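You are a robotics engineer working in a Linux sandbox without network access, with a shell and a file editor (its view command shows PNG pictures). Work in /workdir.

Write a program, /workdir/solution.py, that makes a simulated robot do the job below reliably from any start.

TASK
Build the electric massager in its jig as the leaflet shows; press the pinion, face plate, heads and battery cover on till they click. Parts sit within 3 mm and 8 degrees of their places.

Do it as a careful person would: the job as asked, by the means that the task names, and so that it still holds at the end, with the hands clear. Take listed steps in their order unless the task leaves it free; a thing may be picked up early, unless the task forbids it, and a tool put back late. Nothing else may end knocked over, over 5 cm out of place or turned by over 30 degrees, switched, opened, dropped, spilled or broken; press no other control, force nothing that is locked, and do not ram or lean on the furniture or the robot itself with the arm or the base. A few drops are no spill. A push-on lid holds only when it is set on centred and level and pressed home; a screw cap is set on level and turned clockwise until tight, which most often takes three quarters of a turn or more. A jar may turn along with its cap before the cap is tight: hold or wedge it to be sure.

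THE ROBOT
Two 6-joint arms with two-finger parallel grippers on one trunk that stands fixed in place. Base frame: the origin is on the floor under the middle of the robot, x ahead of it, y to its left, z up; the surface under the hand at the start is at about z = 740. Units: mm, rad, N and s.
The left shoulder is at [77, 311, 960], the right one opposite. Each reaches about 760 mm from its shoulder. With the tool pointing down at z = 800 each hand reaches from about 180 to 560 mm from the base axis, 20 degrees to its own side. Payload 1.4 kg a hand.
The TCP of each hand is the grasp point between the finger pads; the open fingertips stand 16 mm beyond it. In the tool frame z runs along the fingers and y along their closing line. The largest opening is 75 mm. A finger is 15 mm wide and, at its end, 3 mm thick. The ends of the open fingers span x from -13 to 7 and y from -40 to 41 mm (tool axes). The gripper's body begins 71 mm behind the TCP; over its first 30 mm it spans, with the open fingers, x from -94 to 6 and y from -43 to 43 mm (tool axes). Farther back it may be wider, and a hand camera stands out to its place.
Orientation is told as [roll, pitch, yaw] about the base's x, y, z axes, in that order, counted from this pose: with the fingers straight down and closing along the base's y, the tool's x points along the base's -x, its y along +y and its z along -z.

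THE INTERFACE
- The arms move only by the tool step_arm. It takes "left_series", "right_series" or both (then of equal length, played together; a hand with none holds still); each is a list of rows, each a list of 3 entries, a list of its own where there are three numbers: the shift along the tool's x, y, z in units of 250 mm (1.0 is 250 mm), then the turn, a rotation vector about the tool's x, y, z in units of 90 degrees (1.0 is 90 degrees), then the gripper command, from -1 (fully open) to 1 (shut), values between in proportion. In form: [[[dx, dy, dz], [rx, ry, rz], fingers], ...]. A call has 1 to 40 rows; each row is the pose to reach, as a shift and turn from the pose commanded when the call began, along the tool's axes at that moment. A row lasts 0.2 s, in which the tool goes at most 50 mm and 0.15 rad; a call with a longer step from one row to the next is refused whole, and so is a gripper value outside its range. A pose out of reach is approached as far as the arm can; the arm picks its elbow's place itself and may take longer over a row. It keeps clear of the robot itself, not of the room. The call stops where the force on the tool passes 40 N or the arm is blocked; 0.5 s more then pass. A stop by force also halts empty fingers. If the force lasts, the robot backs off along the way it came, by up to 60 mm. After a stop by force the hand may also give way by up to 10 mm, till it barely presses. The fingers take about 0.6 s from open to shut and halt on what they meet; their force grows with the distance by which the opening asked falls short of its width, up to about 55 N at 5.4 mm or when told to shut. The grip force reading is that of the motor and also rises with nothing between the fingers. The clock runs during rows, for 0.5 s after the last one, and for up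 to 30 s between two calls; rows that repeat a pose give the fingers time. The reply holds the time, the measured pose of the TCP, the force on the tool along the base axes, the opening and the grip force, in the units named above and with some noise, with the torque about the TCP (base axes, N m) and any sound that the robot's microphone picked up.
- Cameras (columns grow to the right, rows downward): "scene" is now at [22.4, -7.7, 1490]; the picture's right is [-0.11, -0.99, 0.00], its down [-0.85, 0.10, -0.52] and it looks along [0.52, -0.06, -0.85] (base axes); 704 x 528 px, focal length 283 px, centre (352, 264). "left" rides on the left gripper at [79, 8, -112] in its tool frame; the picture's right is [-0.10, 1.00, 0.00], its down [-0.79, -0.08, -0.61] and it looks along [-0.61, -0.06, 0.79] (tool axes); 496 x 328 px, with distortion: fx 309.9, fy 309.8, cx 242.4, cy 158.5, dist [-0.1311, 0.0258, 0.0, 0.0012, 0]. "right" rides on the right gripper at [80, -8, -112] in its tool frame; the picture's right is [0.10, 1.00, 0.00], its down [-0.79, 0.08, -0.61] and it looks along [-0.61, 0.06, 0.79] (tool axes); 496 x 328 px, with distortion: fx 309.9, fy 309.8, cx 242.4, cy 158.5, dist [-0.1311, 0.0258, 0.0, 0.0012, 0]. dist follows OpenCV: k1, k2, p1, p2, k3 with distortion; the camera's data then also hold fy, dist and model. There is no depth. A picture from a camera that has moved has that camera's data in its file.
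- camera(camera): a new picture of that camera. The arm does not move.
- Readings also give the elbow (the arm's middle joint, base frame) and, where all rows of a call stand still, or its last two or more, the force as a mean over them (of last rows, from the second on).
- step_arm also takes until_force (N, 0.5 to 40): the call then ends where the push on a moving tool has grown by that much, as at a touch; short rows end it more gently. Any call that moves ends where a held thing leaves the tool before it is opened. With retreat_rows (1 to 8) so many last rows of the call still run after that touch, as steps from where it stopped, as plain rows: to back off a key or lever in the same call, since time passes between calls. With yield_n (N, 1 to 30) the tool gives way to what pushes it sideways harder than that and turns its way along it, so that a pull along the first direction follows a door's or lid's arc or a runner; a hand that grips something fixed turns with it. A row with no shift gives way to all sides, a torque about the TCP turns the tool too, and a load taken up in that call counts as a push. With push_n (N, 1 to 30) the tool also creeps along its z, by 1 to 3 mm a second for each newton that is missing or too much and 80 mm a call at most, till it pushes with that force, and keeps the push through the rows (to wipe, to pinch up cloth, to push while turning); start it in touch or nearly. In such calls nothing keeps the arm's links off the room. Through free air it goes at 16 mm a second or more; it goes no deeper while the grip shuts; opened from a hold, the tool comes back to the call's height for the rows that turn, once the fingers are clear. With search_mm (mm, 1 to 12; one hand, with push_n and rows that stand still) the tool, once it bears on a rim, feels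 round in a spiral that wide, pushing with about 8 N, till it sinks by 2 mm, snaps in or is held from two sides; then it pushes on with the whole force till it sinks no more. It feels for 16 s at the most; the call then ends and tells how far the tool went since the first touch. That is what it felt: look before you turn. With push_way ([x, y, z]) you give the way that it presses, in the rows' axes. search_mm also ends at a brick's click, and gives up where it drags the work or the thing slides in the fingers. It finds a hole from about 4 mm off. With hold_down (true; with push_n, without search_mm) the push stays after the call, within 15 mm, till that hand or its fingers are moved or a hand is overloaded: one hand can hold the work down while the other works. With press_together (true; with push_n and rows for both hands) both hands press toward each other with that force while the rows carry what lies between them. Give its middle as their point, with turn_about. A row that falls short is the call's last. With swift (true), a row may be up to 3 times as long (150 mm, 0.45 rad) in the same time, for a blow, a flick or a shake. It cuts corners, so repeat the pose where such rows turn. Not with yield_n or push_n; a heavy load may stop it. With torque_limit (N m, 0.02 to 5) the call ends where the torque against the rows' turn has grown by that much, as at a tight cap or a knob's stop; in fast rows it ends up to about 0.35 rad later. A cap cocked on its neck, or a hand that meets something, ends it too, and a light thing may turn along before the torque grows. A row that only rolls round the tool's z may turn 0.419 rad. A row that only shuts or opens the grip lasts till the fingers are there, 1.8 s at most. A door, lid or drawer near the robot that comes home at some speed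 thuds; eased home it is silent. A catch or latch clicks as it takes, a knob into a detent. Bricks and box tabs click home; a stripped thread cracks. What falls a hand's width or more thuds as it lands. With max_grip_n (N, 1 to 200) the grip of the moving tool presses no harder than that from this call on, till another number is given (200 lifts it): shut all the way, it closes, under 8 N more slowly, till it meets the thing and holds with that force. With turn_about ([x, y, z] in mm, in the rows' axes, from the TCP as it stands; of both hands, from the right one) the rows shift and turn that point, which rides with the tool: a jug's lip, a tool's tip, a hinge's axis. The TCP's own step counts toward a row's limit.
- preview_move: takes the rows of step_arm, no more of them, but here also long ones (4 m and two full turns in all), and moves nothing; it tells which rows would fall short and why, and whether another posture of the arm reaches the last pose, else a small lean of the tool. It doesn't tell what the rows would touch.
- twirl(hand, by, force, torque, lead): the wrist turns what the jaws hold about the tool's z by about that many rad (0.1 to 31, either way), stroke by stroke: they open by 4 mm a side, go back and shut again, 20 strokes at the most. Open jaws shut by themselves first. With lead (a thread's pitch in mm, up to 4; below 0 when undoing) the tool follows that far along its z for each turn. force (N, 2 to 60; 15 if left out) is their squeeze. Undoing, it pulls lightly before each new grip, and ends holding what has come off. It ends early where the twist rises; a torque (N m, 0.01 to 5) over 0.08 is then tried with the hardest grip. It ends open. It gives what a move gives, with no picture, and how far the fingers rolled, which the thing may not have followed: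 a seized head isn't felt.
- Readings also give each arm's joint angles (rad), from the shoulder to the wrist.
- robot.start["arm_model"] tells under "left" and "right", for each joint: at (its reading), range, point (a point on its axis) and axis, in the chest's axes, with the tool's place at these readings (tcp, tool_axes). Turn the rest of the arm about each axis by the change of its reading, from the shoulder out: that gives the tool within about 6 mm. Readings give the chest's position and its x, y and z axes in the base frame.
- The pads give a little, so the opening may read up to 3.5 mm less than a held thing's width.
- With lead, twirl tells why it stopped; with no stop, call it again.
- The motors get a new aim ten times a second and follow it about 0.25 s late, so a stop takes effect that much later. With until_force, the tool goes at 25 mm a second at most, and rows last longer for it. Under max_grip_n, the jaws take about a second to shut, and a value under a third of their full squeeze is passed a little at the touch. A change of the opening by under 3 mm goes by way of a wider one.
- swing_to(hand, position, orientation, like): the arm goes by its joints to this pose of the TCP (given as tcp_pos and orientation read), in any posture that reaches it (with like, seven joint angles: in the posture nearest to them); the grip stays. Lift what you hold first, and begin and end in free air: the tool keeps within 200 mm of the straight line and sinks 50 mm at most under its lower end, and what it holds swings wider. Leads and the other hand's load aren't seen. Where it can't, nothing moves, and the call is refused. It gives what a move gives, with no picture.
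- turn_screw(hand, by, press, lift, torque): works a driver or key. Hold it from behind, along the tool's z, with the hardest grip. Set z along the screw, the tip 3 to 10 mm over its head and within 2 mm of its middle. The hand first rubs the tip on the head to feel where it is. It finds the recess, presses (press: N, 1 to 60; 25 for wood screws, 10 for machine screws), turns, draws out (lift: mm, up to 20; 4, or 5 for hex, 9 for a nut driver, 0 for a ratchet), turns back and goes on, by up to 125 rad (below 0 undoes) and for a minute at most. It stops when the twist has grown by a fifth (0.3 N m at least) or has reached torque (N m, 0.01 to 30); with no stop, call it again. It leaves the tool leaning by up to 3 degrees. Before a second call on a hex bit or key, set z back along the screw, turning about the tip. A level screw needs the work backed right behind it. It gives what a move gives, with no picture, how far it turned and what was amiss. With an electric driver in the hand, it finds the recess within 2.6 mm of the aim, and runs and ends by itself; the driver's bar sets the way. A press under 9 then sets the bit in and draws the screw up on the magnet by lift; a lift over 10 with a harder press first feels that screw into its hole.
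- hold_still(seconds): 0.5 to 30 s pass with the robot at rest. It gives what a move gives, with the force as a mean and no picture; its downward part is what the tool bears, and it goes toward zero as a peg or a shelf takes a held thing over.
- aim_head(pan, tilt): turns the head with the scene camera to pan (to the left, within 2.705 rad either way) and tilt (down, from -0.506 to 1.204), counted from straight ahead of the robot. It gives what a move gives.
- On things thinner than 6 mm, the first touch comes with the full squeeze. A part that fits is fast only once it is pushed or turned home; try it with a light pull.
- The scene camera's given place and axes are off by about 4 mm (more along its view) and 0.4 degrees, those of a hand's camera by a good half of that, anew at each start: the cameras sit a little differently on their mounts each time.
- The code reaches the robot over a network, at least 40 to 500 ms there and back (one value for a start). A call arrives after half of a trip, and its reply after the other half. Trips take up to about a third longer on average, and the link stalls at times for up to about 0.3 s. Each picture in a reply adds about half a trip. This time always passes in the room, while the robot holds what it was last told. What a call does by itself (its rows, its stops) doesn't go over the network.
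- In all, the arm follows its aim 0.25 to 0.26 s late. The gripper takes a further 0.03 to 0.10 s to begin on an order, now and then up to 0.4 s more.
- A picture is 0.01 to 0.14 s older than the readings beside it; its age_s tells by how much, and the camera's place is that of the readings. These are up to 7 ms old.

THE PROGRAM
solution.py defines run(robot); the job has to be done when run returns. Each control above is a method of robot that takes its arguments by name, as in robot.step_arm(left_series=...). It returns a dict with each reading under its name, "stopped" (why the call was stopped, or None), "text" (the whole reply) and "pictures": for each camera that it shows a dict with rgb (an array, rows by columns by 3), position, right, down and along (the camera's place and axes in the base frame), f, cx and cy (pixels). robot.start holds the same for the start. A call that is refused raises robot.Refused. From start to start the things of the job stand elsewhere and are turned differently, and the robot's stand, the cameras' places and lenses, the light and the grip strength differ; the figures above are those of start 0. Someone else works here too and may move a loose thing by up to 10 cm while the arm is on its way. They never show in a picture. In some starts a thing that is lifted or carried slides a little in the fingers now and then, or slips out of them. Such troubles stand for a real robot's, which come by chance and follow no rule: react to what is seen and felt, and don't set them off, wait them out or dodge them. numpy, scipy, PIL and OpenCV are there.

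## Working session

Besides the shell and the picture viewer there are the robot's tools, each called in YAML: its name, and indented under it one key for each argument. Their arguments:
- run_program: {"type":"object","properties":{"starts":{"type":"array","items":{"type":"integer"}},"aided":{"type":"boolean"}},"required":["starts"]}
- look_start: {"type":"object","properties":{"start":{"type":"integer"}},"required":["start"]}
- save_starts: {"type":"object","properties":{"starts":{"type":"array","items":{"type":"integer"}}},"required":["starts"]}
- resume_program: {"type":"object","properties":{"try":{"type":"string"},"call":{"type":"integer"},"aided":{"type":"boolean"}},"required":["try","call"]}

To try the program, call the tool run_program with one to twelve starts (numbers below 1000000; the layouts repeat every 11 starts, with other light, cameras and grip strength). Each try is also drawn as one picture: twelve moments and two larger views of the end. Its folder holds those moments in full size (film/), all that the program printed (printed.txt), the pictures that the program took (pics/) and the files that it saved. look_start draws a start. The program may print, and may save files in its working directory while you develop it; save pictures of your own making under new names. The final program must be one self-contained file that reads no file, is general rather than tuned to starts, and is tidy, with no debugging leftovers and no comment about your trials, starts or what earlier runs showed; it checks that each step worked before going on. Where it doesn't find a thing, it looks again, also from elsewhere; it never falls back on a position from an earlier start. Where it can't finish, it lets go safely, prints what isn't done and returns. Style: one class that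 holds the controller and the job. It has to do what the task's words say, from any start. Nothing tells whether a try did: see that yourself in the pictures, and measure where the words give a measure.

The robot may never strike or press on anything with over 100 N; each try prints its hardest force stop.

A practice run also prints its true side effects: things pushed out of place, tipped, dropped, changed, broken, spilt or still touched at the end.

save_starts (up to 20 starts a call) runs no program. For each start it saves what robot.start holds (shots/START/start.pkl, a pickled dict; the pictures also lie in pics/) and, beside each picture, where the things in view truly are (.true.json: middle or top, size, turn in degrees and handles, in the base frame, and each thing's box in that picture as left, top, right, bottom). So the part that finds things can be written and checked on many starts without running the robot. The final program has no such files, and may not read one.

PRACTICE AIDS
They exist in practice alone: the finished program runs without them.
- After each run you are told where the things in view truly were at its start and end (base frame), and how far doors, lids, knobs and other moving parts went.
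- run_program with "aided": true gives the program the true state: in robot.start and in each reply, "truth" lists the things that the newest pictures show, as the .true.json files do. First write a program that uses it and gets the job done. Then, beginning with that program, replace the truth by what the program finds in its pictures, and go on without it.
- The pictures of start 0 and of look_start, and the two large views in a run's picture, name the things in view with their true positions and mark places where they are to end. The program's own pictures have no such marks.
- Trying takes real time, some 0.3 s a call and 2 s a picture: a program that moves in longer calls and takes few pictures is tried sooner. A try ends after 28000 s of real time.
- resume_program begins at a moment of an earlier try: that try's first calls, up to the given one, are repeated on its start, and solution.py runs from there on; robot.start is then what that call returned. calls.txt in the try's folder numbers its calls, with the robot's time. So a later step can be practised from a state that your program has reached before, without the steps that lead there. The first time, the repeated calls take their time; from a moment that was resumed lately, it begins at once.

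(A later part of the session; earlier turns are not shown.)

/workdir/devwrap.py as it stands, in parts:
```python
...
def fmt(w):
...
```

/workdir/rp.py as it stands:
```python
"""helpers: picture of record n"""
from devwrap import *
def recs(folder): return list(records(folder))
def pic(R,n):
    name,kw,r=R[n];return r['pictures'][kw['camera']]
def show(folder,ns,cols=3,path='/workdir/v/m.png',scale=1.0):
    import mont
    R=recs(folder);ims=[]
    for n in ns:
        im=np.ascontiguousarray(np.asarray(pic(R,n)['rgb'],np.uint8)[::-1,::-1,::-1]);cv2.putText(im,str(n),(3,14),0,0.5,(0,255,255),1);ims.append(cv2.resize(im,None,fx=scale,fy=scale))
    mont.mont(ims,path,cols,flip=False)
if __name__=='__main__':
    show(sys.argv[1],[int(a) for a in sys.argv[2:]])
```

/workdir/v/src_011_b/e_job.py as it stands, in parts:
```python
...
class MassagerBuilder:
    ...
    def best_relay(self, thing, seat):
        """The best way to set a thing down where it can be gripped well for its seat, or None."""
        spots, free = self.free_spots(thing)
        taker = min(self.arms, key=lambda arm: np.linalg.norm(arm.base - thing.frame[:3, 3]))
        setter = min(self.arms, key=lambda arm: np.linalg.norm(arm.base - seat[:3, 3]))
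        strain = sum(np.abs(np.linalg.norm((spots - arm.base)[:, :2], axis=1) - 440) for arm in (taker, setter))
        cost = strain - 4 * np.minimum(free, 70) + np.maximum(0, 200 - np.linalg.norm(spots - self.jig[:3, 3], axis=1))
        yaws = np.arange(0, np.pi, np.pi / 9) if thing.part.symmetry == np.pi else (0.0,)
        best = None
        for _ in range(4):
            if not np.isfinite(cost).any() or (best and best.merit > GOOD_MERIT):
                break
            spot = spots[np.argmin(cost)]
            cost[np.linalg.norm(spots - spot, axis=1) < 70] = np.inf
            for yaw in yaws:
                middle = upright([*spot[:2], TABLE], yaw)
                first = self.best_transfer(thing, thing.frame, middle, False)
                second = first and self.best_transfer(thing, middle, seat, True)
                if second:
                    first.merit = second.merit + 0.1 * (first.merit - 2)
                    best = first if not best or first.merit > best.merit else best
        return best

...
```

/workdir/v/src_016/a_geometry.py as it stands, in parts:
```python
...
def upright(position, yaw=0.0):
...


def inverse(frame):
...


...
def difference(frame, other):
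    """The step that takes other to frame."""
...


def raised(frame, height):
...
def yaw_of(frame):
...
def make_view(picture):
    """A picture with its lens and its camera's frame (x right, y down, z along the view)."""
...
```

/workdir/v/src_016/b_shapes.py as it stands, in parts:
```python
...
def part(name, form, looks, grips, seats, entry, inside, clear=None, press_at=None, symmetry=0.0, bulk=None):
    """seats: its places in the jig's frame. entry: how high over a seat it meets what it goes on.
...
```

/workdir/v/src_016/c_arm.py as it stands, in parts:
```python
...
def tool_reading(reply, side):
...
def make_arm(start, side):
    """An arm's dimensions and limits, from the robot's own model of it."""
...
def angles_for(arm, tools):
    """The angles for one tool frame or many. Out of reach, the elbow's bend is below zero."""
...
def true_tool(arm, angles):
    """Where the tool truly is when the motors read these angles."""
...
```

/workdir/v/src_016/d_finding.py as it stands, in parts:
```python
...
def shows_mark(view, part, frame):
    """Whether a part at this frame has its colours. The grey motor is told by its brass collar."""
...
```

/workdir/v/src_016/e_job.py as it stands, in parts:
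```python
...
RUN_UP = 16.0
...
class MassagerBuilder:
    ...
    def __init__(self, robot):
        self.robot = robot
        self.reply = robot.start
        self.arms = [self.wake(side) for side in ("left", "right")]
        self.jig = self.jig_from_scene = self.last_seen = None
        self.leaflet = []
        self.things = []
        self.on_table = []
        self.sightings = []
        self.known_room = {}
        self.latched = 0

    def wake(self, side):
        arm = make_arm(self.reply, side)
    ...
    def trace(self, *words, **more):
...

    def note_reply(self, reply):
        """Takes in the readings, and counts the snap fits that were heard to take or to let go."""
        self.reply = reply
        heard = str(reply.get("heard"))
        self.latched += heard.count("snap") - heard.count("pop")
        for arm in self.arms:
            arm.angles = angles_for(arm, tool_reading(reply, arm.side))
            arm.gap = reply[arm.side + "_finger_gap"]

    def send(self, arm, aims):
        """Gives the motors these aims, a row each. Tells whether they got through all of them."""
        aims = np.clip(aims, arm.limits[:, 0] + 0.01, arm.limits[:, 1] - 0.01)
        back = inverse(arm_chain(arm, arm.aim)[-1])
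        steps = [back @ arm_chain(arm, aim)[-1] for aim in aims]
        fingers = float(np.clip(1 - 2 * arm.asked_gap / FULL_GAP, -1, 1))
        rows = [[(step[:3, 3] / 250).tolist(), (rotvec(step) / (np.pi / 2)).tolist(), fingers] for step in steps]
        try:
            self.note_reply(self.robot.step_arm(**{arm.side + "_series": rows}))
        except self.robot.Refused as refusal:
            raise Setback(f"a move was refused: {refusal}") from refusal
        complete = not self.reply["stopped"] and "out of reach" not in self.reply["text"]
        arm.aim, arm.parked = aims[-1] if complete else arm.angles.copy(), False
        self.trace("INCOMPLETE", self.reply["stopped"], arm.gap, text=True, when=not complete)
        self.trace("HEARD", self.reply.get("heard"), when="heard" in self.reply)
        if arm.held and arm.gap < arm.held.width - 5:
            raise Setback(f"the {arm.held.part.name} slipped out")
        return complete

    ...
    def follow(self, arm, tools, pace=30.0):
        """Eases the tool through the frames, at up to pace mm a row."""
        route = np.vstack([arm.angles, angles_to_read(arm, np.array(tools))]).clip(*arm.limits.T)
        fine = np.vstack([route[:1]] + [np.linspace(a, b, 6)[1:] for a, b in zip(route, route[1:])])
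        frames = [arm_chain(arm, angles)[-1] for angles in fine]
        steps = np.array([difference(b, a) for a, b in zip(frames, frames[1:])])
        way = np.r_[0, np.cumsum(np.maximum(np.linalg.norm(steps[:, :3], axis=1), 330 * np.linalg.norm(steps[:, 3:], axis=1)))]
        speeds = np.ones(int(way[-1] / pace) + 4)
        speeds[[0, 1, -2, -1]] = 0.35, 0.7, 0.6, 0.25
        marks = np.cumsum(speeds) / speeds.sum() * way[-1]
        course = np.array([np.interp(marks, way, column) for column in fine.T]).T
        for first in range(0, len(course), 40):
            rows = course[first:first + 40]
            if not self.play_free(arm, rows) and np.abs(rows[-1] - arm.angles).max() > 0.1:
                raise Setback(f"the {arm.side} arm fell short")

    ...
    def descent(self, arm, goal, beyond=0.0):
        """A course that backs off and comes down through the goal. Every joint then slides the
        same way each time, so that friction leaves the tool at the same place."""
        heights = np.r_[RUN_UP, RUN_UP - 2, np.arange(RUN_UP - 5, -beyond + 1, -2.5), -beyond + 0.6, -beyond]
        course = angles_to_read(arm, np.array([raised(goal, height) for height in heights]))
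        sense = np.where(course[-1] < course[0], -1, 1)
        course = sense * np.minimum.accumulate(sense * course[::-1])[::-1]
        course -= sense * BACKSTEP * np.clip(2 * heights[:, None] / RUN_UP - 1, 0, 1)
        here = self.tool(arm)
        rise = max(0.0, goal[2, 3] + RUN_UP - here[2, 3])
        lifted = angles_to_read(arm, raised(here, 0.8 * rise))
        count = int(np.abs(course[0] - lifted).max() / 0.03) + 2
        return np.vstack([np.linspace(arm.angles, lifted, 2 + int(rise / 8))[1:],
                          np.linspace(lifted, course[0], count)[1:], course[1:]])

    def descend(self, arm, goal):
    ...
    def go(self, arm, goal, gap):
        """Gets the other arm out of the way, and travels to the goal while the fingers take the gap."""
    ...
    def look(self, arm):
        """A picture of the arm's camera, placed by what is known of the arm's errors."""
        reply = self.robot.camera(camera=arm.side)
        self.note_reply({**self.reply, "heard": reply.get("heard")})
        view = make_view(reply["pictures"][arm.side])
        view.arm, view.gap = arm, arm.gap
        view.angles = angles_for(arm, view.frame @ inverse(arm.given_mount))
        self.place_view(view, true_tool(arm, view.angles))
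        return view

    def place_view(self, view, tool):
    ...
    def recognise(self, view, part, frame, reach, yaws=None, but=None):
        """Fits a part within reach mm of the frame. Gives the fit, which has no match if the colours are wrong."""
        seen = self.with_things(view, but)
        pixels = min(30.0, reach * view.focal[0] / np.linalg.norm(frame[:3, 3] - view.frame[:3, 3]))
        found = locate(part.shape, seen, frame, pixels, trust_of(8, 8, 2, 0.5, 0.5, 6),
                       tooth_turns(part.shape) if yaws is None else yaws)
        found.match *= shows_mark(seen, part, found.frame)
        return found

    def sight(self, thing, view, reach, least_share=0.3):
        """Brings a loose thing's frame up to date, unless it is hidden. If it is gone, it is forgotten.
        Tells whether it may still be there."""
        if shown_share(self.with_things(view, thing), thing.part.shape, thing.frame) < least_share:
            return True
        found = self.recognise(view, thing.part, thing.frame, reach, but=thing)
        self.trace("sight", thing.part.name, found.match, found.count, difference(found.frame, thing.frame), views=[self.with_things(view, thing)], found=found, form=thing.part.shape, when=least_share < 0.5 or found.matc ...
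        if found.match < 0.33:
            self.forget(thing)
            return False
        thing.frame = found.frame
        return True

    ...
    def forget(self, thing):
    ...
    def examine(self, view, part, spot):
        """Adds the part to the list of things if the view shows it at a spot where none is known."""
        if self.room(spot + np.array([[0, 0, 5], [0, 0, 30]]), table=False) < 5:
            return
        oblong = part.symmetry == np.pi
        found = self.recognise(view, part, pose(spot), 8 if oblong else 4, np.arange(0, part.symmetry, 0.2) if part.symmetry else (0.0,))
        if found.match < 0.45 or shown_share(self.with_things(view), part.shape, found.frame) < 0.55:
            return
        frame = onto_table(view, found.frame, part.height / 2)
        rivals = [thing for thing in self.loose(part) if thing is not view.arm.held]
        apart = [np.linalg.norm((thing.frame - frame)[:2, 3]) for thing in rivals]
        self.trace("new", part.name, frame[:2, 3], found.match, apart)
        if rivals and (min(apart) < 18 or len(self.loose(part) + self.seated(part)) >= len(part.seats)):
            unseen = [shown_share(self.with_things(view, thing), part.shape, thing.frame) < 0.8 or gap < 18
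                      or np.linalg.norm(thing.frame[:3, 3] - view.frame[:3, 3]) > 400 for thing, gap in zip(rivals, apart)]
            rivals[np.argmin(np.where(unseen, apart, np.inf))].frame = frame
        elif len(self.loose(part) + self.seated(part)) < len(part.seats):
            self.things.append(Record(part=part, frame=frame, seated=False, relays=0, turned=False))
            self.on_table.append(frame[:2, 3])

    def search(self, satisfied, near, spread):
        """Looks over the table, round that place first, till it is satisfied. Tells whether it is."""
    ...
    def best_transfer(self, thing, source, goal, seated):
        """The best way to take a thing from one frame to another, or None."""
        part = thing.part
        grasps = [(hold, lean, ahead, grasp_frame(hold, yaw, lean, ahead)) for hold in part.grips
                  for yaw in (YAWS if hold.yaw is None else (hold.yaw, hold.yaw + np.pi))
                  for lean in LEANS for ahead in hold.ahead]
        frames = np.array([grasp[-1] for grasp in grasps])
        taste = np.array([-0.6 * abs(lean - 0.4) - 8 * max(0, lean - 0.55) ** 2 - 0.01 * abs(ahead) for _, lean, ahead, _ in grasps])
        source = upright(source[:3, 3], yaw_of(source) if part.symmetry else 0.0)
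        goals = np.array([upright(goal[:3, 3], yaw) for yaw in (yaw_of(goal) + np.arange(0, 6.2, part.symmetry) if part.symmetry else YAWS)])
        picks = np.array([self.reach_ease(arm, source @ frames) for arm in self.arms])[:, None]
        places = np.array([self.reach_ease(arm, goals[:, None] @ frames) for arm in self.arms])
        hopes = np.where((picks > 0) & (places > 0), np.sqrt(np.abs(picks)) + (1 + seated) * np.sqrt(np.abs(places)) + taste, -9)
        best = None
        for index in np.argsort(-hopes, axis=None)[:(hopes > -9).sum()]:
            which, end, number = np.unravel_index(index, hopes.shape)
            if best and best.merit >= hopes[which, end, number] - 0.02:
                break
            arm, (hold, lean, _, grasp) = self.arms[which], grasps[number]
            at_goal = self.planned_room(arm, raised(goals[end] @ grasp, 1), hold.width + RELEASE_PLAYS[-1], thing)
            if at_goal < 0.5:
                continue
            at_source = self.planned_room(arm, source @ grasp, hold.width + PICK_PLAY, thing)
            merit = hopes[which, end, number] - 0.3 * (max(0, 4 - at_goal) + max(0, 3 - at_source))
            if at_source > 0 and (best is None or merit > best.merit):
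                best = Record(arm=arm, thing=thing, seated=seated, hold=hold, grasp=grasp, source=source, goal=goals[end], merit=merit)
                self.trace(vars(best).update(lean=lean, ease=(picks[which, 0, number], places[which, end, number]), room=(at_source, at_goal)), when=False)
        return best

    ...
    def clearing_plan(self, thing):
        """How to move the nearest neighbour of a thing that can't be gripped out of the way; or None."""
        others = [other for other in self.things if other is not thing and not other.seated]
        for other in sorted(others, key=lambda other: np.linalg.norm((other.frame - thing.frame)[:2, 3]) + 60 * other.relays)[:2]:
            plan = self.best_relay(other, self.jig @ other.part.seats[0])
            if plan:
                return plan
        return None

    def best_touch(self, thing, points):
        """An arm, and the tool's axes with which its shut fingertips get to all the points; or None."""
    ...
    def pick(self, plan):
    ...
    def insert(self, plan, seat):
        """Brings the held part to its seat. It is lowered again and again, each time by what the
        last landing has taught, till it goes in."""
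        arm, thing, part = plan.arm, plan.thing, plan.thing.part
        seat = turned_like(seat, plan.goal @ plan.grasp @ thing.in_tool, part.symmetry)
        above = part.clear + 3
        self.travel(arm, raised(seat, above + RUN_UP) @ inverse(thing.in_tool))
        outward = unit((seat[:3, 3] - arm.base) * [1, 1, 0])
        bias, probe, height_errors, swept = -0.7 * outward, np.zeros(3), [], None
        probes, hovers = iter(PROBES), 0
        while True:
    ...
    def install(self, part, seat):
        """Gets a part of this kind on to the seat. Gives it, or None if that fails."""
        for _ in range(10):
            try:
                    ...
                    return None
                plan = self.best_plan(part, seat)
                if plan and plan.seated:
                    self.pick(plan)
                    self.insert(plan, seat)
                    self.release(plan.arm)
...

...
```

```bash
cd /workdir && cat > an21.py <<'EOF'
from rp import *
R=recs(sys.argv[1])
st=R[0][2]
arms={s:make_arm(st,s) for s in ('left','right')}
mount={s:inverse(tool_reading(st,s))@make_view(st['pictures'][s]).frame for s in arms}
for n in map(int,sys.argv[2:]):
    name,kw,r=R[n];side='left' if 'left_series' in kw else 'right';a=arms[side]
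    print(n,'t',r['time_s'],'end',fmt(tool_reading(r,side)[:3,3]),fmt(angles_for(a,tool_reading(r,side))*1000),r[side+'_contact_force'])
    print('   rows',[np.round(np.array(x[0])*250).astype(int).tolist() for x in kw[side+'_series']])
    nm,kw2,r2=R[n+1]
    if nm=='camera':
        T=make_view(r2['pictures'][side]).frame@inverse(mount[side]);print('   cam',r2.get('time_s'),fmt(T[:3,3]),fmt(angles_for(a,T)*1000),r2['pictures'][side].get('age_s'), list(r2.keys()))
print(R[89][2]['text'])
EOF
OMP_NUM_THREADS=1 python3 an21.py runs/016_start23 88 89 96 124 158 65 67 69
```

```text
88 t 199.9 end [652.3 -0.90 878.9] [441.3 1175.2 353.1 44790.8 -8439.5 -9208.7] [1.1, -0.7, -0.3]
   rows [[-14, -1, -10], [-23, -2, -16], [-29, -2, -21], [-35, -2, -27], [-40, -2, -33], [-43, -2, -36], [-45, -2, -37]]
89 t 202.2 end [638.6 -5.3 790.6] [444.4 1281.6 434.9 40050.6 -8370.3 -9121.8] [9.2, 4.1, -0.9]
   rows [[0, 0, 0], [-3, 1, -9], [7, 2, -4], [14, 3, 8], [41, 4, 29], [51, 5, 37], [55, 5, 41]]
   cam None [641.2 -4.5 794.3] [443.7 1280.2 429.4 39736.7 -8378.5 -9144.4] 0.027 ['stopped', 'text', 'taken', 'pictures']
96 t 213.1 end [641.0 -5.7 806.0] [443.1 1212.7 534.0 35827.1 -8192.2 -9176.8] [5.3, 1.9, -0.5]
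   rows [[-5, 0, -5], [-17, 0, -17], [-34, -1, -35], [-50, -2, -53], [-29, -2, -31], [-3, -1, -6], [13, -1, 8], [17, 0, 12]]
   cam None [642.0 -6.0 805.8] [441.8 1216.3 528.8 35814.2 -8214.8 -9187.5] 0.03 ['stopped', 'text', 'taken', 'pictures']
124 t 257.3 end [647.8 -2.3 802.0] [414.1 1266.2 461.0 36295.8 -17024.1 -17570.9] [3.0, 2.1, -0.7]
   rows [[-7, 0, -7], [-18, 1, -25], [-29, -4, -29], [-20, -4, -20], [-25, -5, -23], [-10, -5, -7], [17, -4, 16], [32, 2, 30], [36, 2, 34]]
   cam None [649.7 -1.1 804.1] [414.3 1274.0 440.2 36705.1 -17122.0 -17706.9] 0.042 ['stopped', 'text', 'taken', 'pictures']
158 t 328.4 end [647.7 -1.1 797.0] [416.3 1287.5 434.0 37018.3 -16889.6 -17416.1] [8.1, 3.6, -1.3]
   rows [[-8, 0, -12], [-18, 1, -32], [-28, -1, -40], [-26, -3, -31], [-29, -5, -29], [-17, -5, -10], [-9, -5, 1], [12, -5, 20], [17, -4, 25]]
   cam None [647.6 -1.8 787.8] [415.0 1308.9 423.9 36782.2 -16979.9 -17483.3] 0.015 ['stopped', 'text', 'taken', 'pictures']
65 t 165.5 end [641.9 -3.8 782.5] [444.1 1239.2 586.3 30288.3 -8396.0 -9055.3] [0.0, -1.0, 1.0]
   rows [[-20, -1, -13], [-29, -2, -20], [-23, 1, -15], [-21, 2, -12], [-14, 2, -8], [-11, 3, -5], [-8, 4, -2], [-6, 4, 0], [-4, 4, 2], [-2, 4, 4], [-2, 4, 4]]
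   cam None [642.9 -4.1 782.3] [443.1 1243.7 578.5 30436.6 -8403.6 -9086.2] 0.036 ['stopped', 'text', 'taken', 'pictures']
67 t 168.8 end [641.9 -3.5 776.8] [445.1 1262.1 556.9 31280.8 -8249.0 -8993.1] [-3.9, -1.3, 0.1]
   rows [[-16, -1, -11], [-30, -2, -21], [-22, -7, -17], [-16, -8, -14], [-12, -2, -10], [-9, -1, -7], [-6, 0, -4], [-4, 0, -2], [-3, 0, 0], [-1, 0, 2], [0, 0, 2]]
   cam None [642.6 -3.6 776.6] [444.4 1264.6 553.6 31245.1 -8288.0 -9080.8] 0.018 ['stopped', 'text', 'taken', 'pictures']
69 t 172.2 end [645.0 -0.50 785.2] [447.3 1259.8 535.4 31821.1 -8253.0 -9134.1] [0.3, 0.2, 1.9]
   rows [[-15, -1, -11], [-26, -1, -19], [-29, -1, -23], [-36, -10, -29], [-22, -3, -18], [-11, -2, -10], [-9, -1, -7], [-7, 0, -5], [-5, 0, -4], [-3, 0, -2], [-2, 0, -1]]
   cam None [645.7 -0.98 785.0] [446.3 1261.7 533.0 31788.7 -8239.0 -9159.4] 0.027 ['stopped', 'text', 'taken', 'pictures']
time_s: 202.2
left_tcp_pos: [278.3, 440.9, 906.4]
left_orientation: [-0.049, -0.17, 0.278]
left_contact_force: [0.5, 0.1, 0.0]
left_moment: [-0.01, 0.01, 0.02]
left_finger_gap: 75.0
left_grasp_force: 0.0
left_joint angles: [-0.586, 0.019, 0.0, 2.086, 0.89, 1.473, -0.305]
left_elbow: [80.9, 313.8, 1224.0]
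right_tcp_pos: [638.6, -5.3, 790.6]
right_orientation: [0.003, -0.738, 0.658]
right_contact_force: [9.2, 4.1, -0.9]
right_moment: [-0.02, 0.05, 0.01]
right_finger_gap: 24.0
right_grasp_force: 0.0
right_joint angles: [0.445, 1.281, 0.0, 0.679, 0.456, 1.424, -0.159]
right_elbow: [306.0, -183.1, 1036.0]
right joints allow a turn about the tool's z of: [2.269, -1.92]
chest position: [0.0, -0.0, 959.9]
chest axes: [[1.0, 0.0, 0.0], [0.0, 1.0, 0.0], [0.0, 0.0, 1.0]]
head pan, tilt: [-0.194, 1.033]
```

```bash
cd /workdir && python3 - <<'EOF'
import re
p='src/e_job.py';s=open(p).read()
def rep(a,b,n=1):
    global s
    assert s.count(a)==n,(a,s.count(a));s=s.replace(a,b)
rep('''        speeds = np.ones(int(way[-1] / pace) + 4)
        speeds[[0, 1, -2, -1]] = 0.35, 0.7, 0.6, 0.25
        marks = np.cumsum(speeds) / speeds.sum() * way[-1]
        course = np.array([np.interp(marks, way, column) for column in fine.T]).T
''','''        speeds = np.ones(int(way[-1] / pace) + 3)
        speeds[[0, -2, -1]] = 0.5, 0.7, 0.35
        marks = np.r_[0, np.cumsum(speeds) / speeds.sum() * way[-1]]
        course = smoothed(np.array([np.interp(marks, way, column) for column in fine.T]).T)
''')
rep('''        return np.vstack([np.linspace(arm.angles, lifted, 2 + int(rise / 8))[1:],
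                          np.linspace(lifted, course[0], count)[1:], course[1:]])
''','''        back_off = np.vstack([np.linspace(arm.angles, lifted, 2 + int(rise / 8)), np.linspace(lifted, course[0], count)[1:]])
        return np.vstack([smoothed(back_off, 3), course[1:]])
''')
rep('''        reply = self.robot.camera(camera=arm.side)
        self.note_reply({**self.reply, "heard": reply.get("heard")})
        view = make_view(reply["pictures"][arm.side])
        view.arm, view.gap = arm, arm.gap
        view.angles = angles_for(arm, view.frame @ inverse(arm.given_mount))
        self.place_view(view, true_tool(arm, view.angles))
        return view
''','''        for _ in range(4):
            reply = self.robot.camera(camera=arm.side)
            self.note_sounds(reply)
            view, before = make_view(reply["pictures"][arm.side]), self.tool(arm)
            arm.angles = view.angles = angles_for(arm, view.frame @ inverse(arm.given_mount))
            self.trace("SWINGING", difference(self.tool(arm), before), when=np.linalg.norm((self.tool(arm) - before)[:3, 3]) >= 1.5)
            if np.linalg.norm((self.tool(arm) - before)[:3, 3]) < 1.5:
                break
        view.arm, view.gap = arm, arm.gap
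        self.place_view(view, self.tool(arm))
        return view
''')
rep('''        """A picture of the arm's camera, placed by what is known of the arm's errors."""''',
    '''        """A picture of the arm's camera once the arm is at rest, placed by what is known of its errors."""''')
rep('''    def note_reply(self, reply):
        """Takes in the readings, and counts the snap fits that were heard to take or to let go."""
        self.reply = reply
        heard = str(reply.get("heard"))
        self.latched += heard.count("snap") - heard.count("pop")
''','''    def note_sounds(self, reply):
        """Counts the snap fits that were heard to take or to let go."""
        heard = str(reply.get("heard"))
        self.latched += heard.count("snap") - heard.count("pop")
        self.trace("HEARD", heard, when="heard" in reply)

    def note_reply(self, reply):
        self.reply = reply
        self.note_sounds(reply)
''')
rep('''        self.trace("HEARD", self.reply.get("heard"), when="heard" in self.reply)
''','')
rep('''        """Fits a part within reach mm of the frame. Gives the fit, which has no match if the colours are wrong."""''',
    '''        """Fits a part within reach mm of the frame. Gives the fit, and in it whether the colours are right."""''')
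rep('''        found.match *= shows_mark(seen, part, found.frame)
''','''        found.marked = shows_mark(seen, part, found.frame)
''')
rep('''found.match, found.count, difference(found.frame, thing.frame), views''','''found.match, found.marked, found.count, difference(found.frame, thing.frame), views''')
rep('''        if found.match < 0.33:
            self.forget(thing)''','''        if found.match < (0.33 if found.marked or reach < 8 else 0.48):
            self.forget(thing)''')
rep('''        if found.match < 0.45 or shown_share''','''        if found.match < 0.45 or not found.marked or shown_share''')
rep('''raised(seat, above + RUN_UP) @ inverse(thing.in_tool))''','''raised(seat, above + 10) @ inverse(thing.in_tool))''')
# vary grasps after failures
rep('''        self.known_room = {}
        self.latched = 0
''','''        self.known_room = {}
        self.tried = []
        self.latched = 0
''')
rep('''        source = upright(source[:3, 3], yaw_of(source) if part.symmetry else 0.0)
''','''        source = upright(source[:3, 3], yaw_of(source) if part.symmetry else 0.0)
        for tool in self.tried:
            taste -= 0.3 * (np.linalg.norm((source @ frames - tool)[:, :3] * [100, 100, 100, 0.5], axis=(1, 2)) < 40)
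''')
rep('''                if plan and plan.seated:
                    self.pick(plan)
''','''                if plan:
                    self.tried.append(plan.source @ plan.grasp)
                if plan and plan.seated:
                    self.pick(plan)
''')
rep('''        """Gets a part of this kind on to the seat. Gives it, or None if that fails."""
''','''        """Gets a part of this kind on to the seat, with another grasp after each setback. Gives the part, or None."""
        self.tried = []
''')
open(p,'w').write(s)
p='src/c_arm.py';s=open(p).read()
s+='''

def smoothed(course, rows=5):
    """The course after its first row, averaged over about one swing of the arm so as not to start one."""
    padded = np.vstack([course[:1].repeat(rows - 2, 0), course, course[-1:].repeat(rows - 1, 0)])
    return np.lib.stride_tricks.sliding_window_view(padded, rows, axis=0).mean(-1)
'''
open(p,'w').write(s)
EOF
python3 -c "
from core import *
print(smoothed(np.arange(4.)[:,None]).T, smoothed(np.arange(4.)[:,None],3).T)"; cat tplan.py; sed -n '/battery False/,$p' runs/016_start23/trace.txt | cut -c1-170
```

```text
[[0.2 0.6 1.2 1.8 2.4 2.8 3. ]] [[0.33 1.   2.   2.67 3.  ]]
from devwrap import *
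LF=pickle.load(open('v/leaflets.pkl','rb'))
def setup(s):
    b=MassagerBuilder(Record(start=pickle.load(open(f'shots/{s}/start.pkl','rb'))))
    b.jig=pose([T.JIG[s][0],T.JIG[s][1]+28,740]);b.leaflet=LF[[k for k in LF if k%11==s][0]]
    b.things=[Record(part=KIND[t['name']],frame=upright([*t['centre'][:2],740],np.radians(t['yaw'])),seated=False,relays=0) for t in T.things(s) if t['name'] in KIND]
    b.on_table=[b.jig[:2,3]]+[t.frame[:2,3] for t in b.things]
    return b
def desc(p):
    if p is None: return 'NONE'
    g=p.goal@p.grasp
    return f"{p.thing.part.name[-5:]}{'' if p.seated else '>'+str(p.goal[:2,3].astype(int))} {p.arm.side[0]} w{p.hold.width} L{np.degrees(p.lean):.0f} y{np.degrees(np.arctan2(-g[0,1],g[1,1])):.0f} r{p.room[0]:.0f}/{p.room[1]:.0f} m{p.merit:.1f}"
if __name__=='__main__':
  for s in map(int,sys.argv[1:]):
    b=setup(s);t0=time.time();out=[]
    def sd(p): out.append(desc(p));p.thing.frame=p.goal;p.thing.relays+=1
    b.move_aside=sd;b.lay_out();out.append('|')
    for part in LEAFLET_ORDER:
        for seat in part.seats:
            for k in range(3):
                if not b.loose(part): break
                p=b.best_plan(part,b.jig@seat)
                if not p: out.append(part.name+' NONE');t=b.loose(part)[0];t.frame=b.jig@seat;t.seated=True;break
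                if p.seated: out.append(desc(p));p.thing.frame=b.jig@seat;p.thing.seated=True;break
                sd(p)
    print('==',s,'; '.join(out),round(time.time()-t0,1))
396 t816 PLAN battery False left 42 30.0 [0.97 1.0] [13.4 14.4] 2.9 [619.3 260.4] [410.0 -20.0] 
399 t827 sight battery 0.71 100 [0.88 4.0 0.82 0.07 -0.07 -0.30] 
401 t830 sight battery 0.71 100 [0.82 0.66 -0.70 0.00 0.01 -0.22] 
401 t830 grasp miss [-0.41 2.5 -3.2 0.03 -0.09 -0.05] 
403 t833 sight battery 0.71 100 [0.44 0.01 -0.12 0.03 0.00 0.09] 
403 t833 grasp miss [-0.29 0.49 -1.4 0.10 0.16 0.12] 
405 t836 sight battery 0.67 100 [-0.33 -0.30 0.06 -0.02 -0.01 0.16] 
405 t836 grasp miss [0.96 -0.78 -0.74 0.01 0.18 0.15] 
406 t838 gripped 40.8 58.0 
410 t848 set down [409.2 -19.4 738.5] [-1.9 2.2 4.4] 
414 t852 sight battery 0.63 100 [-0.01 1.0 1.9 -0.01 -0.14 0.60] 
414 t852 PLAN battery True right 42 30.0 [1.0 1.0] [15.0 6.5] 2.9 [409.2 -18.4] [541.5 -49.3] 
417 t864 sight battery 0.76 100 [-2.1 1.1 -0.68 0.03 -0.09 -0.04] 
419 t867 sight battery 0.49 100 [0.66 0.59 -0.19 -0.03 -0.01 0.59] 
419 t867 grasp miss [-0.22 1.3 0.77 0.07 -0.21 0.70] 
420 t868 gripped 40.8 58.1 
422 t874 held 0.73 0.73 [0.02 -0.27 0.12 -0.15 -0.02 0.02] [0.01 -0.21 -0.02 -0.04 -0.04 0.01] 
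422 t874 align [0.50 -0.88 22.5 -0.96 -0.22 0.08] [0.00 0.00 0.00] 
424 t878 held 0.69 0.68 [0.00 -0.26 0.14 0.01 -0.02 0.00] [0.04 -0.23 0.05 0.09 -0.10 0.06] 
424 t878 align [0.89 -0.06 9.3 0.29 -0.42 0.10] [0.00 0.00 0.00] 
424 t878 try [-0.62 -0.32 0.00] [-0.00 0.00 0.00] 
425 t882 lowered [-1.3 -0.73 0.01] [-4.8 -2.1 1.5] 
426 t883 pressed [-0.69 -0.95 -0.87] [3.6 -0.10 6.7] 4 
426 t883 release 8.0 
430 t887 rests at [-0.31 -0.69 0.80 -0.10 0.06 -0.10] 0.76 
430 t887 PLAN battery cover True right 56 25.0 [1.0 0.98] [15.0 8.7] 2.9 [507.7 -364.9] [541.6 -60.3] 
432 t896 sight battery cover 0.80 150 [-2.2 3.2 1.5 -0.41 0.21 0.64] 
434 t899 sight battery cover 0.75 163 [0.12 2.5 -0.40 -0.38 0.09 0.32] 
434 t899 grasp miss [0.71 2.3 0.09 -0.08 -0.16 0.33] 
435 t901 gripped 55.0 58.1 
437 t909 held 0.77 0.77 [0.01 -0.02 0.01 -0.00 0.01 -0.01] [0.16 -0.12 0.34 -0.01 -0.30 0.23] 
437 t909 align [-1.9 -3.2 30.9 -1.4 0.34 -0.17] [0.00 0.00 0.00] 
439 t912 held 0.80 0.80 [0.04 -0.04 0.02 -0.03 -0.13 -0.01] [0.19 -0.24 0.38 -0.13 -0.37 0.14] 
439 t912 align [-1.2 0.81 23.2 -0.29 0.11 0.27] [0.00 0.00 0.00] 
439 t912 try [-0.63 -0.31 0.00] [-0.00 0.00 0.00] 
440 t918 lowered [1.2 0.04 6.4] [-2.7 -1.2 6.0] 
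441 t919 urged [0.85 0.79 6.1] [-0.10 0.00 5.9] 
442 t920 pressed [0.29 -0.18 4.9] [-2.3 -0.20 6.9] 6 
443 t922 HEARD snap 
443 t922 pressed [-2.1 -2.6 -1.8] [1.2 0.70 8.2] 10 
444 t923 pressed [-3.1 -2.8 -3.7] [-1.3 0.10 14.4] 14 
444 t923 release 8.0 
```

```bash
cd /workdir && cp -r src v/src_017 && cat > ev.py <<'EOF'
"""events of runs: python3 ev.py 'runs/017_*' [pattern]"""
import sys,glob,re
pat=sys.argv[2] if len(sys.argv)>2 else r'SETBACK|INCOMPLETE|pop|RECOVER|DRAG|tapped|lay out|False (left|right)'
for d in sorted(glob.glob(sys.argv[1]),key=lambda d:int(d.split('start')[-1])):
    L=open(d+'/trace.txt').read().split('\n')
    print('==',d,'swing',sum('SWINGING' in l for l in L),'tries',sum(' try ' in l for l in L),'misses',sum('grasp miss' in l for l in L))
    for l in L:
        if re.search(pat,l): print('  ',l[:190])
EOF
```

```text
(no output)
```

run_program:
  starts: [33,34,35,36,37,38,39,40,41,42,43]

```text
start 33: the program ran to its end; ended at 900 s after 391 calls; force stops 0; side effects: none; picture: runs/017_start33/film.png
truly, at the start (base frame, mm): small motor middle [628.0, 167.0, 760.0], turned -177.0 degrees; nylon gear middle [495.0, 313.0, 753.0], turned 103.0 degrees; nylon gear middle [556.0, 179.0, 753.0], turned 162.0 degrees; nylon gear middle [383.0, 51.0, 753.0], turned 90.0 degrees; nylon gear middle [503.0, 389.0, 753.0], turned -75.0 degrees; battery pack middle [462.0, 242.0, 749.0], turned 163.0 degrees; switch module middle [430.0, 409.0, 749.0], turned 44.0 degrees; brass pinion middle [632.0, 309.0, 746.0], turned -24.0 degrees; face plate middle [581.0, -172.0, 749.0], turned -36.0 degrees; massage head middle [546.0, -290.0, 752.0], turned 109.0 degrees; massage head middle [330.0, -326.0, 752.0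], turned 51.0 degrees; massage head middle [354.0, -263.0, 752.0], turned 100.0 degrees; massage head middle [602.0, -304.0, 752.0], turned -68.0 degrees; battery cover middle [413.0, -169.0, 751.0], turned -2.0 degrees; massager housing middle [540.0, -14.0, 775.0], turned -90.0 degrees
truly, at the end (base frame, mm): battery pack middle [540.0, -51.0, 787.0], turned 89.0 degrees; switch module middle [540.0, -74.0, 787.0], turned -91.0 degrees; face plate middle [541.0, 15.0, 806.0], turned -1.0 degrees; massage head middle [559.0, 32.0, 818.0], turned 162.0 degrees; massage head middle [523.0, 33.0, 818.0], turned 121.0 degrees; massage head middle [523.0, -3.0, 818.0], turned 36.0 degrees; massage head middle [558.0, -3.0, 818.0], turned -6.0 degrees; battery cover middle [540.0, -62.0, 789.0], turned 89.0 degrees
The massager is built.
calls 391 real 2198 cpu 69

start 34: the program ran to its end; ended at 919 s after 379 calls; force stops 0; side effects: none; picture: runs/017_start34/film.png
truly, at the start (base frame, mm): small motor middle [406.0, -184.0, 760.0], turned 175.0 degrees; nylon gear middle [456.0, -37.0, 753.0], turned -66.0 degrees; nylon gear middle [701.0, 357.0, 753.0], turned -75.0 degrees; nylon gear middle [560.0, -174.0, 753.0], turned -28.0 degrees; nylon gear middle [554.0, 330.0, 753.0], turned -123.0 degrees; battery pack middle [619.0, 259.0, 749.0], turned 28.0 degrees; switch module middle [455.0, 57.0, 749.0], turned 99.0 degrees; brass pinion middle [648.0, -20.0, 746.0], turned -29.0 degrees; face plate middle [687.0, -244.0, 749.0], turned 80.0 degrees; massage head middle [435.0, -111.0, 752.0], turned -164.0 degrees; massage head middle [398.0, 38.0, 752.0], turned 78.0 degrees; massage head middle [499.0, -127.0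, 752.0], turned -148.0 degrees; massage head middle [469.0, -239.0, 752.0], turned -167.0 degrees; battery cover middle [503.0, -360.0, 751.0], turned -51.0 degrees; massager housing middle [540.0, -14.0, 775.0], turned -90.0 degrees
truly, at the end (base frame, mm): battery pack middle [539.0, -52.0, 787.0], turned 89.0 degrees; switch module middle [539.0, -75.0, 787.0], turned 89.0 degrees; face plate middle [540.0, 14.0, 806.0], turned 89.0 degrees; massage head middle [559.0, 32.0, 818.0], turned -85.0 degrees; massage head middle [559.0, -4.0, 818.0], turned 57.0 degrees; massage head middle [522.0, -3.0, 818.0], turned 142.0 degrees; massage head middle [523.0, 33.0, 818.0], turned 142.0 degrees; battery cover middle [540.0, -63.0, 789.0], turned 89.0 degrees
The massager is built.
calls 379 real 2176 cpu 80

start 35: the program ran to its end; ended at 1027 s after 404 calls; force stops 0; side effects: none; picture: runs/017_start35/film.png
truly, at the start (base frame, mm): small motor middle [524.0, 223.0, 760.0], turned -76.0 degrees; nylon gear middle [736.0, 376.0, 753.0], turned 104.0 degrees; nylon gear middle [587.0, 309.0, 753.0], turned 170.0 degrees; nylon gear middle [385.0, 62.0, 753.0], turned -16.0 degrees; nylon gear middle [441.0, 270.0, 753.0], turned -8.0 degrees; battery pack middle [509.0, -53.0, 749.0], turned -65.0 degrees; brass pinion middle [699.0, 185.0, 746.0], turned -21.0 degrees; face plate middle [650.0, -94.0, 749.0], turned 134.0 degrees; massage head middle [382.0, -15.0, 752.0], turned -8.0 degrees; massage head middle [546.0, -152.0, 752.0], turned 136.0 degrees; massage head middle [479.0, -120.0, 752.0], turned 33.0 degrees; massage head middle [464.0, 4.0, 752.0], turned 166.0 degrees; battery cover middle [496.0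, -286.0, 751.0], turned 23.0 degrees; massager housing middle [590.0, 86.0, 775.0], turned -90.0 degrees
truly, at the end (base frame, mm): battery pack middle [590.0, 47.0, 787.0], turned 90.0 degrees; switch module middle [590.0, 24.0, 787.0], turned 90.0 degrees; face plate middle [590.0, 113.0, 806.0], turned -180.0 degrees; massage head middle [572.0, 131.0, 818.0], turned 62.0 degrees; massage head middle [572.0, 95.0, 818.0], turned 157.0 degrees; massage head middle [608.0, 95.0, 818.0], turned 74.0 degrees; massage head middle [608.0, 131.0, 818.0], turned 169.0 degrees; battery cover middle [590.0, 36.0, 789.0], turned 90.0 degrees
The massager is built.
calls 404 real 2353 cpu 70

start 36: the program ran to its end; ended at 1168 s after 447 calls; force stops 0; side effects: none; picture: runs/017_start36/film.png
truly, at the start (base frame, mm): small motor middle [393.0, 194.0, 760.0], turned -154.0 degrees; nylon gear middle [637.0, 159.0, 753.0], turned -103.0 degrees; nylon gear middle [626.0, 246.0, 753.0], turned 131.0 degrees; nylon gear middle [476.0, 73.0, 753.0], turned 165.0 degrees; nylon gear middle [469.0, 14.0, 753.0], turned 57.0 degrees; battery pack middle [449.0, 195.0, 749.0], turned 27.0 degrees; switch module middle [703.0, 248.0, 749.0], turned -164.0 degrees; brass pinion middle [653.0, 412.0, 746.0], turned 161.0 degrees; face plate middle [770.0, -197.0, 749.0], turned 94.0 degrees; massage head middle [475.0, -51.0, 752.0], turned 20.0 degrees; massage head middle [395.0, -30.0, 752.0], turned 123.0 degrees; massage head middle [553.0, -319.0, 752.0], turned -111.0 degrees; massage head middle [499.0, -106.0, 752.0], turned 72.0 degrees; battery cover middle [473.0, -313.0, 751.0], turned -63.0 degrees; massager housing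 middle [590.0, -14.0, 775.0], turned -90.0 degrees
truly, at the end (base frame, mm): battery pack middle [590.0, -53.0, 787.0], turned -90.0 degrees; switch module middle [590.0, -76.0, 787.0], turned 90.0 degrees; face plate middle [590.0, 13.0, 806.0], turned 91.0 degrees; massage head middle [608.0, 31.0, 818.0], turned 132.0 degrees; massage head middle [572.0, 31.0, 818.0], turned -169.0 degrees; massage head middle [572.0, -5.0, 818.0], turned -76.0 degrees; massage head middle [608.0, -5.0, 818.0], turned -37.0 degrees; battery cover middle [590.0, -64.0, 789.0], turned -90.0 degrees
The massager is built.
calls 447 real 2453 cpu 146

start 37: the program ran to its end; ended at 1367 s after 664 calls; force stops 0; side effects: none; picture: runs/017_start37/film.png
truly, at the start (base frame, mm): small motor middle [661.0, 34.0, 760.0], turned 110.0 degrees; nylon gear middle [526.0, -151.0, 753.0], turned 8.0 degrees; nylon gear middle [539.0, 29.0, 753.0], turned 129.0 degrees; nylon gear middle [301.0, -253.0, 753.0], turned 154.0 degrees; battery pack middle [353.0, -26.0, 749.0], turned -113.0 degrees; switch module middle [678.0, -50.0, 749.0], turned -155.0 degrees; brass pinion middle [354.0, -242.0, 746.0], turned -124.0 degrees; face plate middle [520.0, -546.0, 749.0], turned 175.0 degrees; massage head middle [440.0, -162.0, 752.0], turned -147.0 degrees; massage head middle [383.0, -194.0, 752.0], turned -61.0 degrees; massage head middle [584.0, -346.0, 752.0], turned -75.0 degrees; massage head middle [360.0, -631.0, 752.0], turned -20.0 degrees; battery cover middle [546.0, -659.0, 751.0], turned 122.0 degrees; massager housing middle [440.0, -314.0, 775.0], turned -90.0 degrees; leaflet middle [733.0, -349.0, 873.0], turned -85.0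 degrees
truly, at the end (base frame, mm): small motor middle [441.0, -285.0, 776.0], turned 63.0 degrees; nylon gear middle [459.0, -267.0, 800.0], turned 38.0 degrees; nylon gear middle [423.0, -267.0, 800.0], turned 116.0 degrees; nylon gear middle [423.0, -303.0, 800.0], turned 177.0 degrees; battery pack middle [441.0, -351.0, 787.0], turned -91.0 degrees; switch module middle [441.0, -374.0, 787.0], turned -90.0 degrees; face plate middle [441.0, -285.0, 806.0], turned 180.0 degrees; massage head middle [459.0, -303.0, 818.0], turned 142.0 degrees; massage head middle [459.0, -267.0, 818.0], turned -141.0 degrees; massage head middle [423.0, -267.0, 818.0], turned -54.0 degrees; massage head middle [423.0, -303.0, 818.0], turned 60.0 degrees; battery cover middle [561.0, -658.0, 751.0], turned 119.0 degrees; massager housing middle [441.0, -313.0, 775.0], turned -90.0 degrees
A click is missing after the pinion, although all was pressed again.
Not fitted: battery cover.
calls 664 real 2687 cpu 90

start 38: the program ran to its end; ended at 717 s after 318 calls; force stops 0; side effects: none; picture: runs/017_start38/film.png
truly, at the start (base frame, mm): small motor middle [339.0, 237.0, 760.0], turned 174.0 degrees; nylon gear middle [582.0, 188.0, 753.0], turned -72.0 degrees; nylon gear middle [403.0, 51.0, 753.0], turned 41.0 degrees; nylon gear middle [562.0, 114.0, 753.0], turned 101.0 degrees; nylon gear middle [635.0, 249.0, 753.0], turned -180.0 degrees; battery pack middle [410.0, 196.0, 749.0], turned -165.0 degrees; switch module middle [563.0, 391.0, 749.0], turned 147.0 degrees; brass pinion middle [529.0, 293.0, 746.0], turned -64.0 degrees; face plate middle [381.0, -118.0, 749.0], turned 149.0 degrees; massage head middle [428.0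, -398.0, 752.0], turned 8.0 degrees; massage head middle [580.0, -362.0, 752.0], turned -9.0 degrees; massage head middle [463.0, -295.0, 752.0], turned 98.0 degrees; massage head middle [462.0, 60.0, 752.0], turned -50.0 degrees; battery cover middle [394.0, -273.0, 751.0], turned -102.0 degrees; massager housing middle [540.0, -64.0, 775.0], turned -90.0 degrees
truly, at the end (base frame, mm): switch module middle [540.0, -125.0, 787.0], turned -90.0 degrees; face plate middle [540.0, -36.0, 806.0], turned 90.0 degrees; massage head middle [558.0, -17.0, 818.0], turned 139.0 degrees; massage head middle [522.0, -54.0, 818.0], turned 62.0 degrees; massage head middle [523.0, -18.0, 818.0], turned 89.0 degrees; massage head middle [558.0, -54.0, 818.0], turned -28.0 degrees; battery cover middle [540.0, -113.0, 789.0], turned -90.0 degrees
The massager is built.
calls 318 real 1928 cpu 71

start 39: the program ran to its end; ended at 851 s after 403 calls; force stops 1, the hardest at 40 N; side effects: none; picture: runs/017_start39/film.png
truly, at the start (base frame, mm): small motor middle [570.0, 105.0, 760.0], turned -58.0 degrees; nylon gear middle [673.0, 39.0, 753.0], turned 91.0 degrees; nylon gear middle [593.0, 249.0, 753.0], turned 11.0 degrees; nylon gear middle [505.0, 370.0, 753.0], turned -166.0 degrees; nylon gear middle [431.0, 111.0, 753.0], turned -163.0 degrees; battery pack middle [635.0, -26.0, 749.0], turned -60.0 degrees; switch module middle [460.0, 180.0, 749.0], turned -151.0 degrees; brass pinion middle [672.0, 178.0, 746.0], turned 81.0 degrees; face plate middle [362.0, -289.0, 749.0], turned 102.0 degrees; massage head middle [461.0, 13.0, 752.0], turned 169.0 degrees; massage head middle [442.0, -87.0, 752.0], turned 102.0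 degrees; massage head middle [647.0, -110.0, 752.0], turned 104.0 degrees; massage head middle [549.0, -227.0, 752.0], turned -70.0 degrees; battery cover middle [380.0, -398.0, 751.0], turned -156.0 degrees; massager housing middle [540.0, -64.0, 775.0], turned -90.0 degrees
truly, at the end (base frame, mm): nylon gear middle [523.0, -53.0, 800.0], turned 146.0 degrees; nylon gear middle [523.0, -16.0, 800.0], turned 49.0 degrees; nylon gear middle [559.0, -53.0, 800.0], turned -176.0 degrees; battery pack middle [540.0, -100.0, 787.0], turned 89.0 degrees; face plate middle [541.0, -35.0, 806.0], turned -180.0 degrees; massage head middle [559.0, -53.0, 818.0], turned 90.0 degrees; massage head middle [559.0, -17.0, 818.0], turned 92.0 degrees; massage head middle [523.0, -52.0, 818.0], turned 124.0 degrees; massage head middle [523.0, -16.0, 818.0], turned -80.0 degrees; battery cover middle [540.0, -112.0, 789.0], turned -91.0 degrees
The massager is built.
calls 403 real 2200 cpu 89

start 40: the program ran to its end; ended at 785 s after 318 calls; force stops 0; side effects: none; picture: runs/017_start40/film.png
truly, at the start (base frame, mm): small motor middle [381.0, 58.0, 760.0], turned -34.0 degrees; nylon gear middle [598.0, 112.0, 753.0], turned 113.0 degrees; nylon gear middle [474.0, 88.0, 753.0], turned -77.0 degrees; nylon gear middle [476.0, 305.0, 753.0], turned 115.0 degrees; nylon gear middle [410.0, 116.0, 753.0], turned -48.0 degrees; battery pack middle [406.0, -38.0, 749.0], turned 118.0 degrees; switch module middle [503.0, 1.0, 749.0], turned -116.0 degrees; brass pinion middle [595.0, -2.0, 746.0], turned -50.0 degrees; face plate middle [422.0, -191.0, 749.0], turned 88.0 degrees; massage head middle [563.0, -239.0, 752.0], turned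 -51.0 degrees; massage head middle [527.0, -532.0, 752.0], turned -117.0 degrees; massage head middle [589.0, -339.0, 752.0], turned 64.0 degrees; massage head middle [523.0, -375.0, 752.0], turned -10.0 degrees; battery cover middle [371.0, -494.0, 751.0], turned -96.0 degrees; massager housing middle [540.0, -114.0, 775.0], turned -90.0 degrees
truly, at the end (base frame, mm): nylon gear middle [522.0, -68.0, 800.0], turned 73.0 degrees; nylon gear middle [558.0, -104.0, 800.0], turned -87.0 degrees; nylon gear middle [522.0, -104.0, 800.0], turned 145.0 degrees; nylon gear middle [558.0, -68.0, 800.0], turned -59.0 degrees; brass pinion middle [540.0, -86.0, 793.0], turned -41.0 degrees; face plate middle [540.0, -86.0, 806.0], turned 180.0 degrees; massage head middle [558.0, -68.0, 818.0], turned -52.0 degrees; massage head middle [522.0, -104.0, 818.0], turned -77.0 degrees; massage head middle [558.0, -104.0, 818.0], turned 64.0 degrees; massage head middle [522.0, -68.0, 818.0], turned -20.0 degrees; battery cover middle [540.0, -163.0, 789.0], turned 90.0 degrees
The massager is built.
calls 318 real 2055 cpu 65

start 41: the program ran to its end; ended at 881 s after 370 calls; force stops 0; side effects: none; picture: runs/017_start41/film.png
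truly, at the start (base frame, mm): small motor middle [339.0, 141.0, 760.0], turned 173.0 degrees; nylon gear middle [367.0, 283.0, 753.0], turned 111.0 degrees; nylon gear middle [459.0, 206.0, 753.0], turned -37.0 degrees; nylon gear middle [454.0, 116.0, 753.0], turned -1.0 degrees; nylon gear middle [652.0, 97.0, 753.0], turned 83.0 degrees; battery pack middle [621.0, 326.0, 749.0], turned -87.0 degrees; switch module middle [540.0, 232.0, 749.0], turned 44.0 degrees; brass pinion middle [453.0, -60.0, 746.0], turned 170.0 degrees; face plate middle [601.0, -199.0, 749.0], turned -102.0 degrees; massage head middle [672.0, -72.0, 752.0], turned 72.0 degrees; massage head middle [408.0, -307.0, 752.0], turned -95.0 degrees; massage head middle [632.0, -3.0, 752.0], turned -174.0 degrees; massage head middle [393.0, 136.0, 752.0], turned -121.0 degrees; battery cover middle [384.0, -140.0, 751.0], turned -135.0 degrees; massager housing middle [540.0, 36.0, 775.0], turned -90.0 degrees
truly, at the end (base frame, mm): battery pack middle [541.0, -1.0, 787.0], turned -91.0 degrees; switch module middle [540.0, -24.0, 787.0], turned 90.0 degrees; face plate middle [541.0, 65.0, 806.0], turned -90.0 degrees; massage head middle [523.0, 47.0, 818.0], turned 92.0 degrees; massage head middle [559.0, 47.0, 818.0], turned -55.0 degrees; massage head middle [523.0, 83.0, 818.0], turned -105.0 degrees; massage head middle [559.0, 83.0, 818.0], turned -31.0 degrees; battery cover middle [540.0, -12.0, 789.0], turned -90.0 degrees
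The massager is built.
calls 370 real 2177 cpu 105

start 42: the program ran to its end; ended at 2075 s after 850 calls; force stops 0; side effects: none; picture: runs/017_start42/film.png
truly, at the start (base frame, mm): small motor middle [483.0, 294.0, 760.0], turned 92.0 degrees; nylon gear middle [557.0, 368.0, 753.0], turned 163.0 degrees; nylon gear middle [295.0, 185.0, 753.0], turned -8.0 degrees; nylon gear middle [434.0, 351.0, 753.0], turned 157.0 degrees; nylon gear middle [352.0, 270.0, 753.0], turned 120.0 degrees; battery pack middle [287.0, 116.0, 749.0], turned -1.0 degrees; switch module middle [302.0, 428.0, 749.0], turned -28.0 degrees; brass pinion middle [408.0, 198.0, 746.0], turned -176.0 degrees; face plate middle [551.0, -83.0, 749.0], turned 174.0 degrees; massage head middle [360.0, 124.0, 752.0], turned 118.0 degrees; massage head middle [324.0, 42.0, 752.0], turned -30.0 degrees; massage head middle [572.0, 148.0, 752.0], turned 173.0 degrees; massage head middle [562.0, -183.0, 752.0], turned 162.0 degrees; battery cover middle [569.0, -296.0, 751.0], turned -75.0 degrees; massager housing middle [490.0, 86.0, 775.0], turned -90.0 degrees
truly, at the end (base frame, mm): 
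A click is missing after the pinion, although all was pressed again.
Not fitted: battery cover.
calls 850 real 4104 cpu 107

start 43: the program ran to its end; ended at 343 s after 111 calls; force stops 0; side effects: none; picture: runs/017_start43/film.png
truly, at the start (base frame, mm): small motor middle [303.0, 247.0, 760.0], turned 115.0 degrees; nylon gear middle [584.0, 251.0, 753.0], turned -109.0 degrees; nylon gear middle [334.0, 313.0, 753.0], turned -177.0 degrees; nylon gear middle [523.0, 301.0, 753.0], turned -131.0 degrees; battery pack middle [583.0, 141.0, 749.0], turned 178.0 degrees; switch module middle [404.0, 394.0, 749.0], turned -150.0 degrees; brass pinion middle [579.0, 350.0, 746.0], turned -142.0 degrees; face plate middle [497.0, -78.0, 749.0], turned -175.0 degrees; massage head middle [375.0, 188.0, 752.0], turned -137.0 degrees; massage head middle [396.0, -48.0, 752.0], turned -164.0 degrees; massage head middle [428.0, 205.0, 752.0], turned 114.0 degrees; massage head middle [404.0, -241.0, 752.0], turned -167.0 degrees; battery cover middle [474.0, -220.0, 751.0], turned 13.0 degrees; massager housing middle [490.0, 86.0, 775.0], turned -90.0 degrees
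truly, at the end (base frame, mm): small motor middle [294.0, 231.0, 752.0], turned 128.0 degrees; nylon gear middle [584.0, 251.0, 753.0], turned -109.0 degrees; nylon gear middle [675.0, 473.0, 753.0], turned 14.0 degrees; nylon gear middle [334.0, 313.0, 753.0], turned -177.0 degrees; nylon gear middle [523.0, 301.0, 753.0], turned -131.0 degrees; battery pack middle [583.0, 141.0, 749.0], turned 178.0 degrees; switch module middle [404.0, 394.0, 749.0], turned -150.0 degrees; brass pinion middle [579.0, 350.0, 746.0], turned -142.0 degrees; face plate middle [497.0, -78.0, 749.0], turned -175.0 degrees; massage head middle [375.0, 188.0, 752.0], turned -137.0 degrees; massage head middle [396.0, -48.0, 752.0], turned -164.0 degrees; massage head middle [428.0, 205.0, 752.0], turned 114.0 degrees; massage head middle [404.0, -241.0, 752.0], turned -167.0 degrees; battery cover middle [474.0, -220.0, 751.0], turned 13.0 degrees; massager housing middle [490.0, 86.0, 775.0], turned -90.0 degrees
Not fitted: motor, pinion, gear, gear, gear, gear, face plate, head, head, head, head, switch, battery, battery cover.
calls 111 real 534 cpu 87
```

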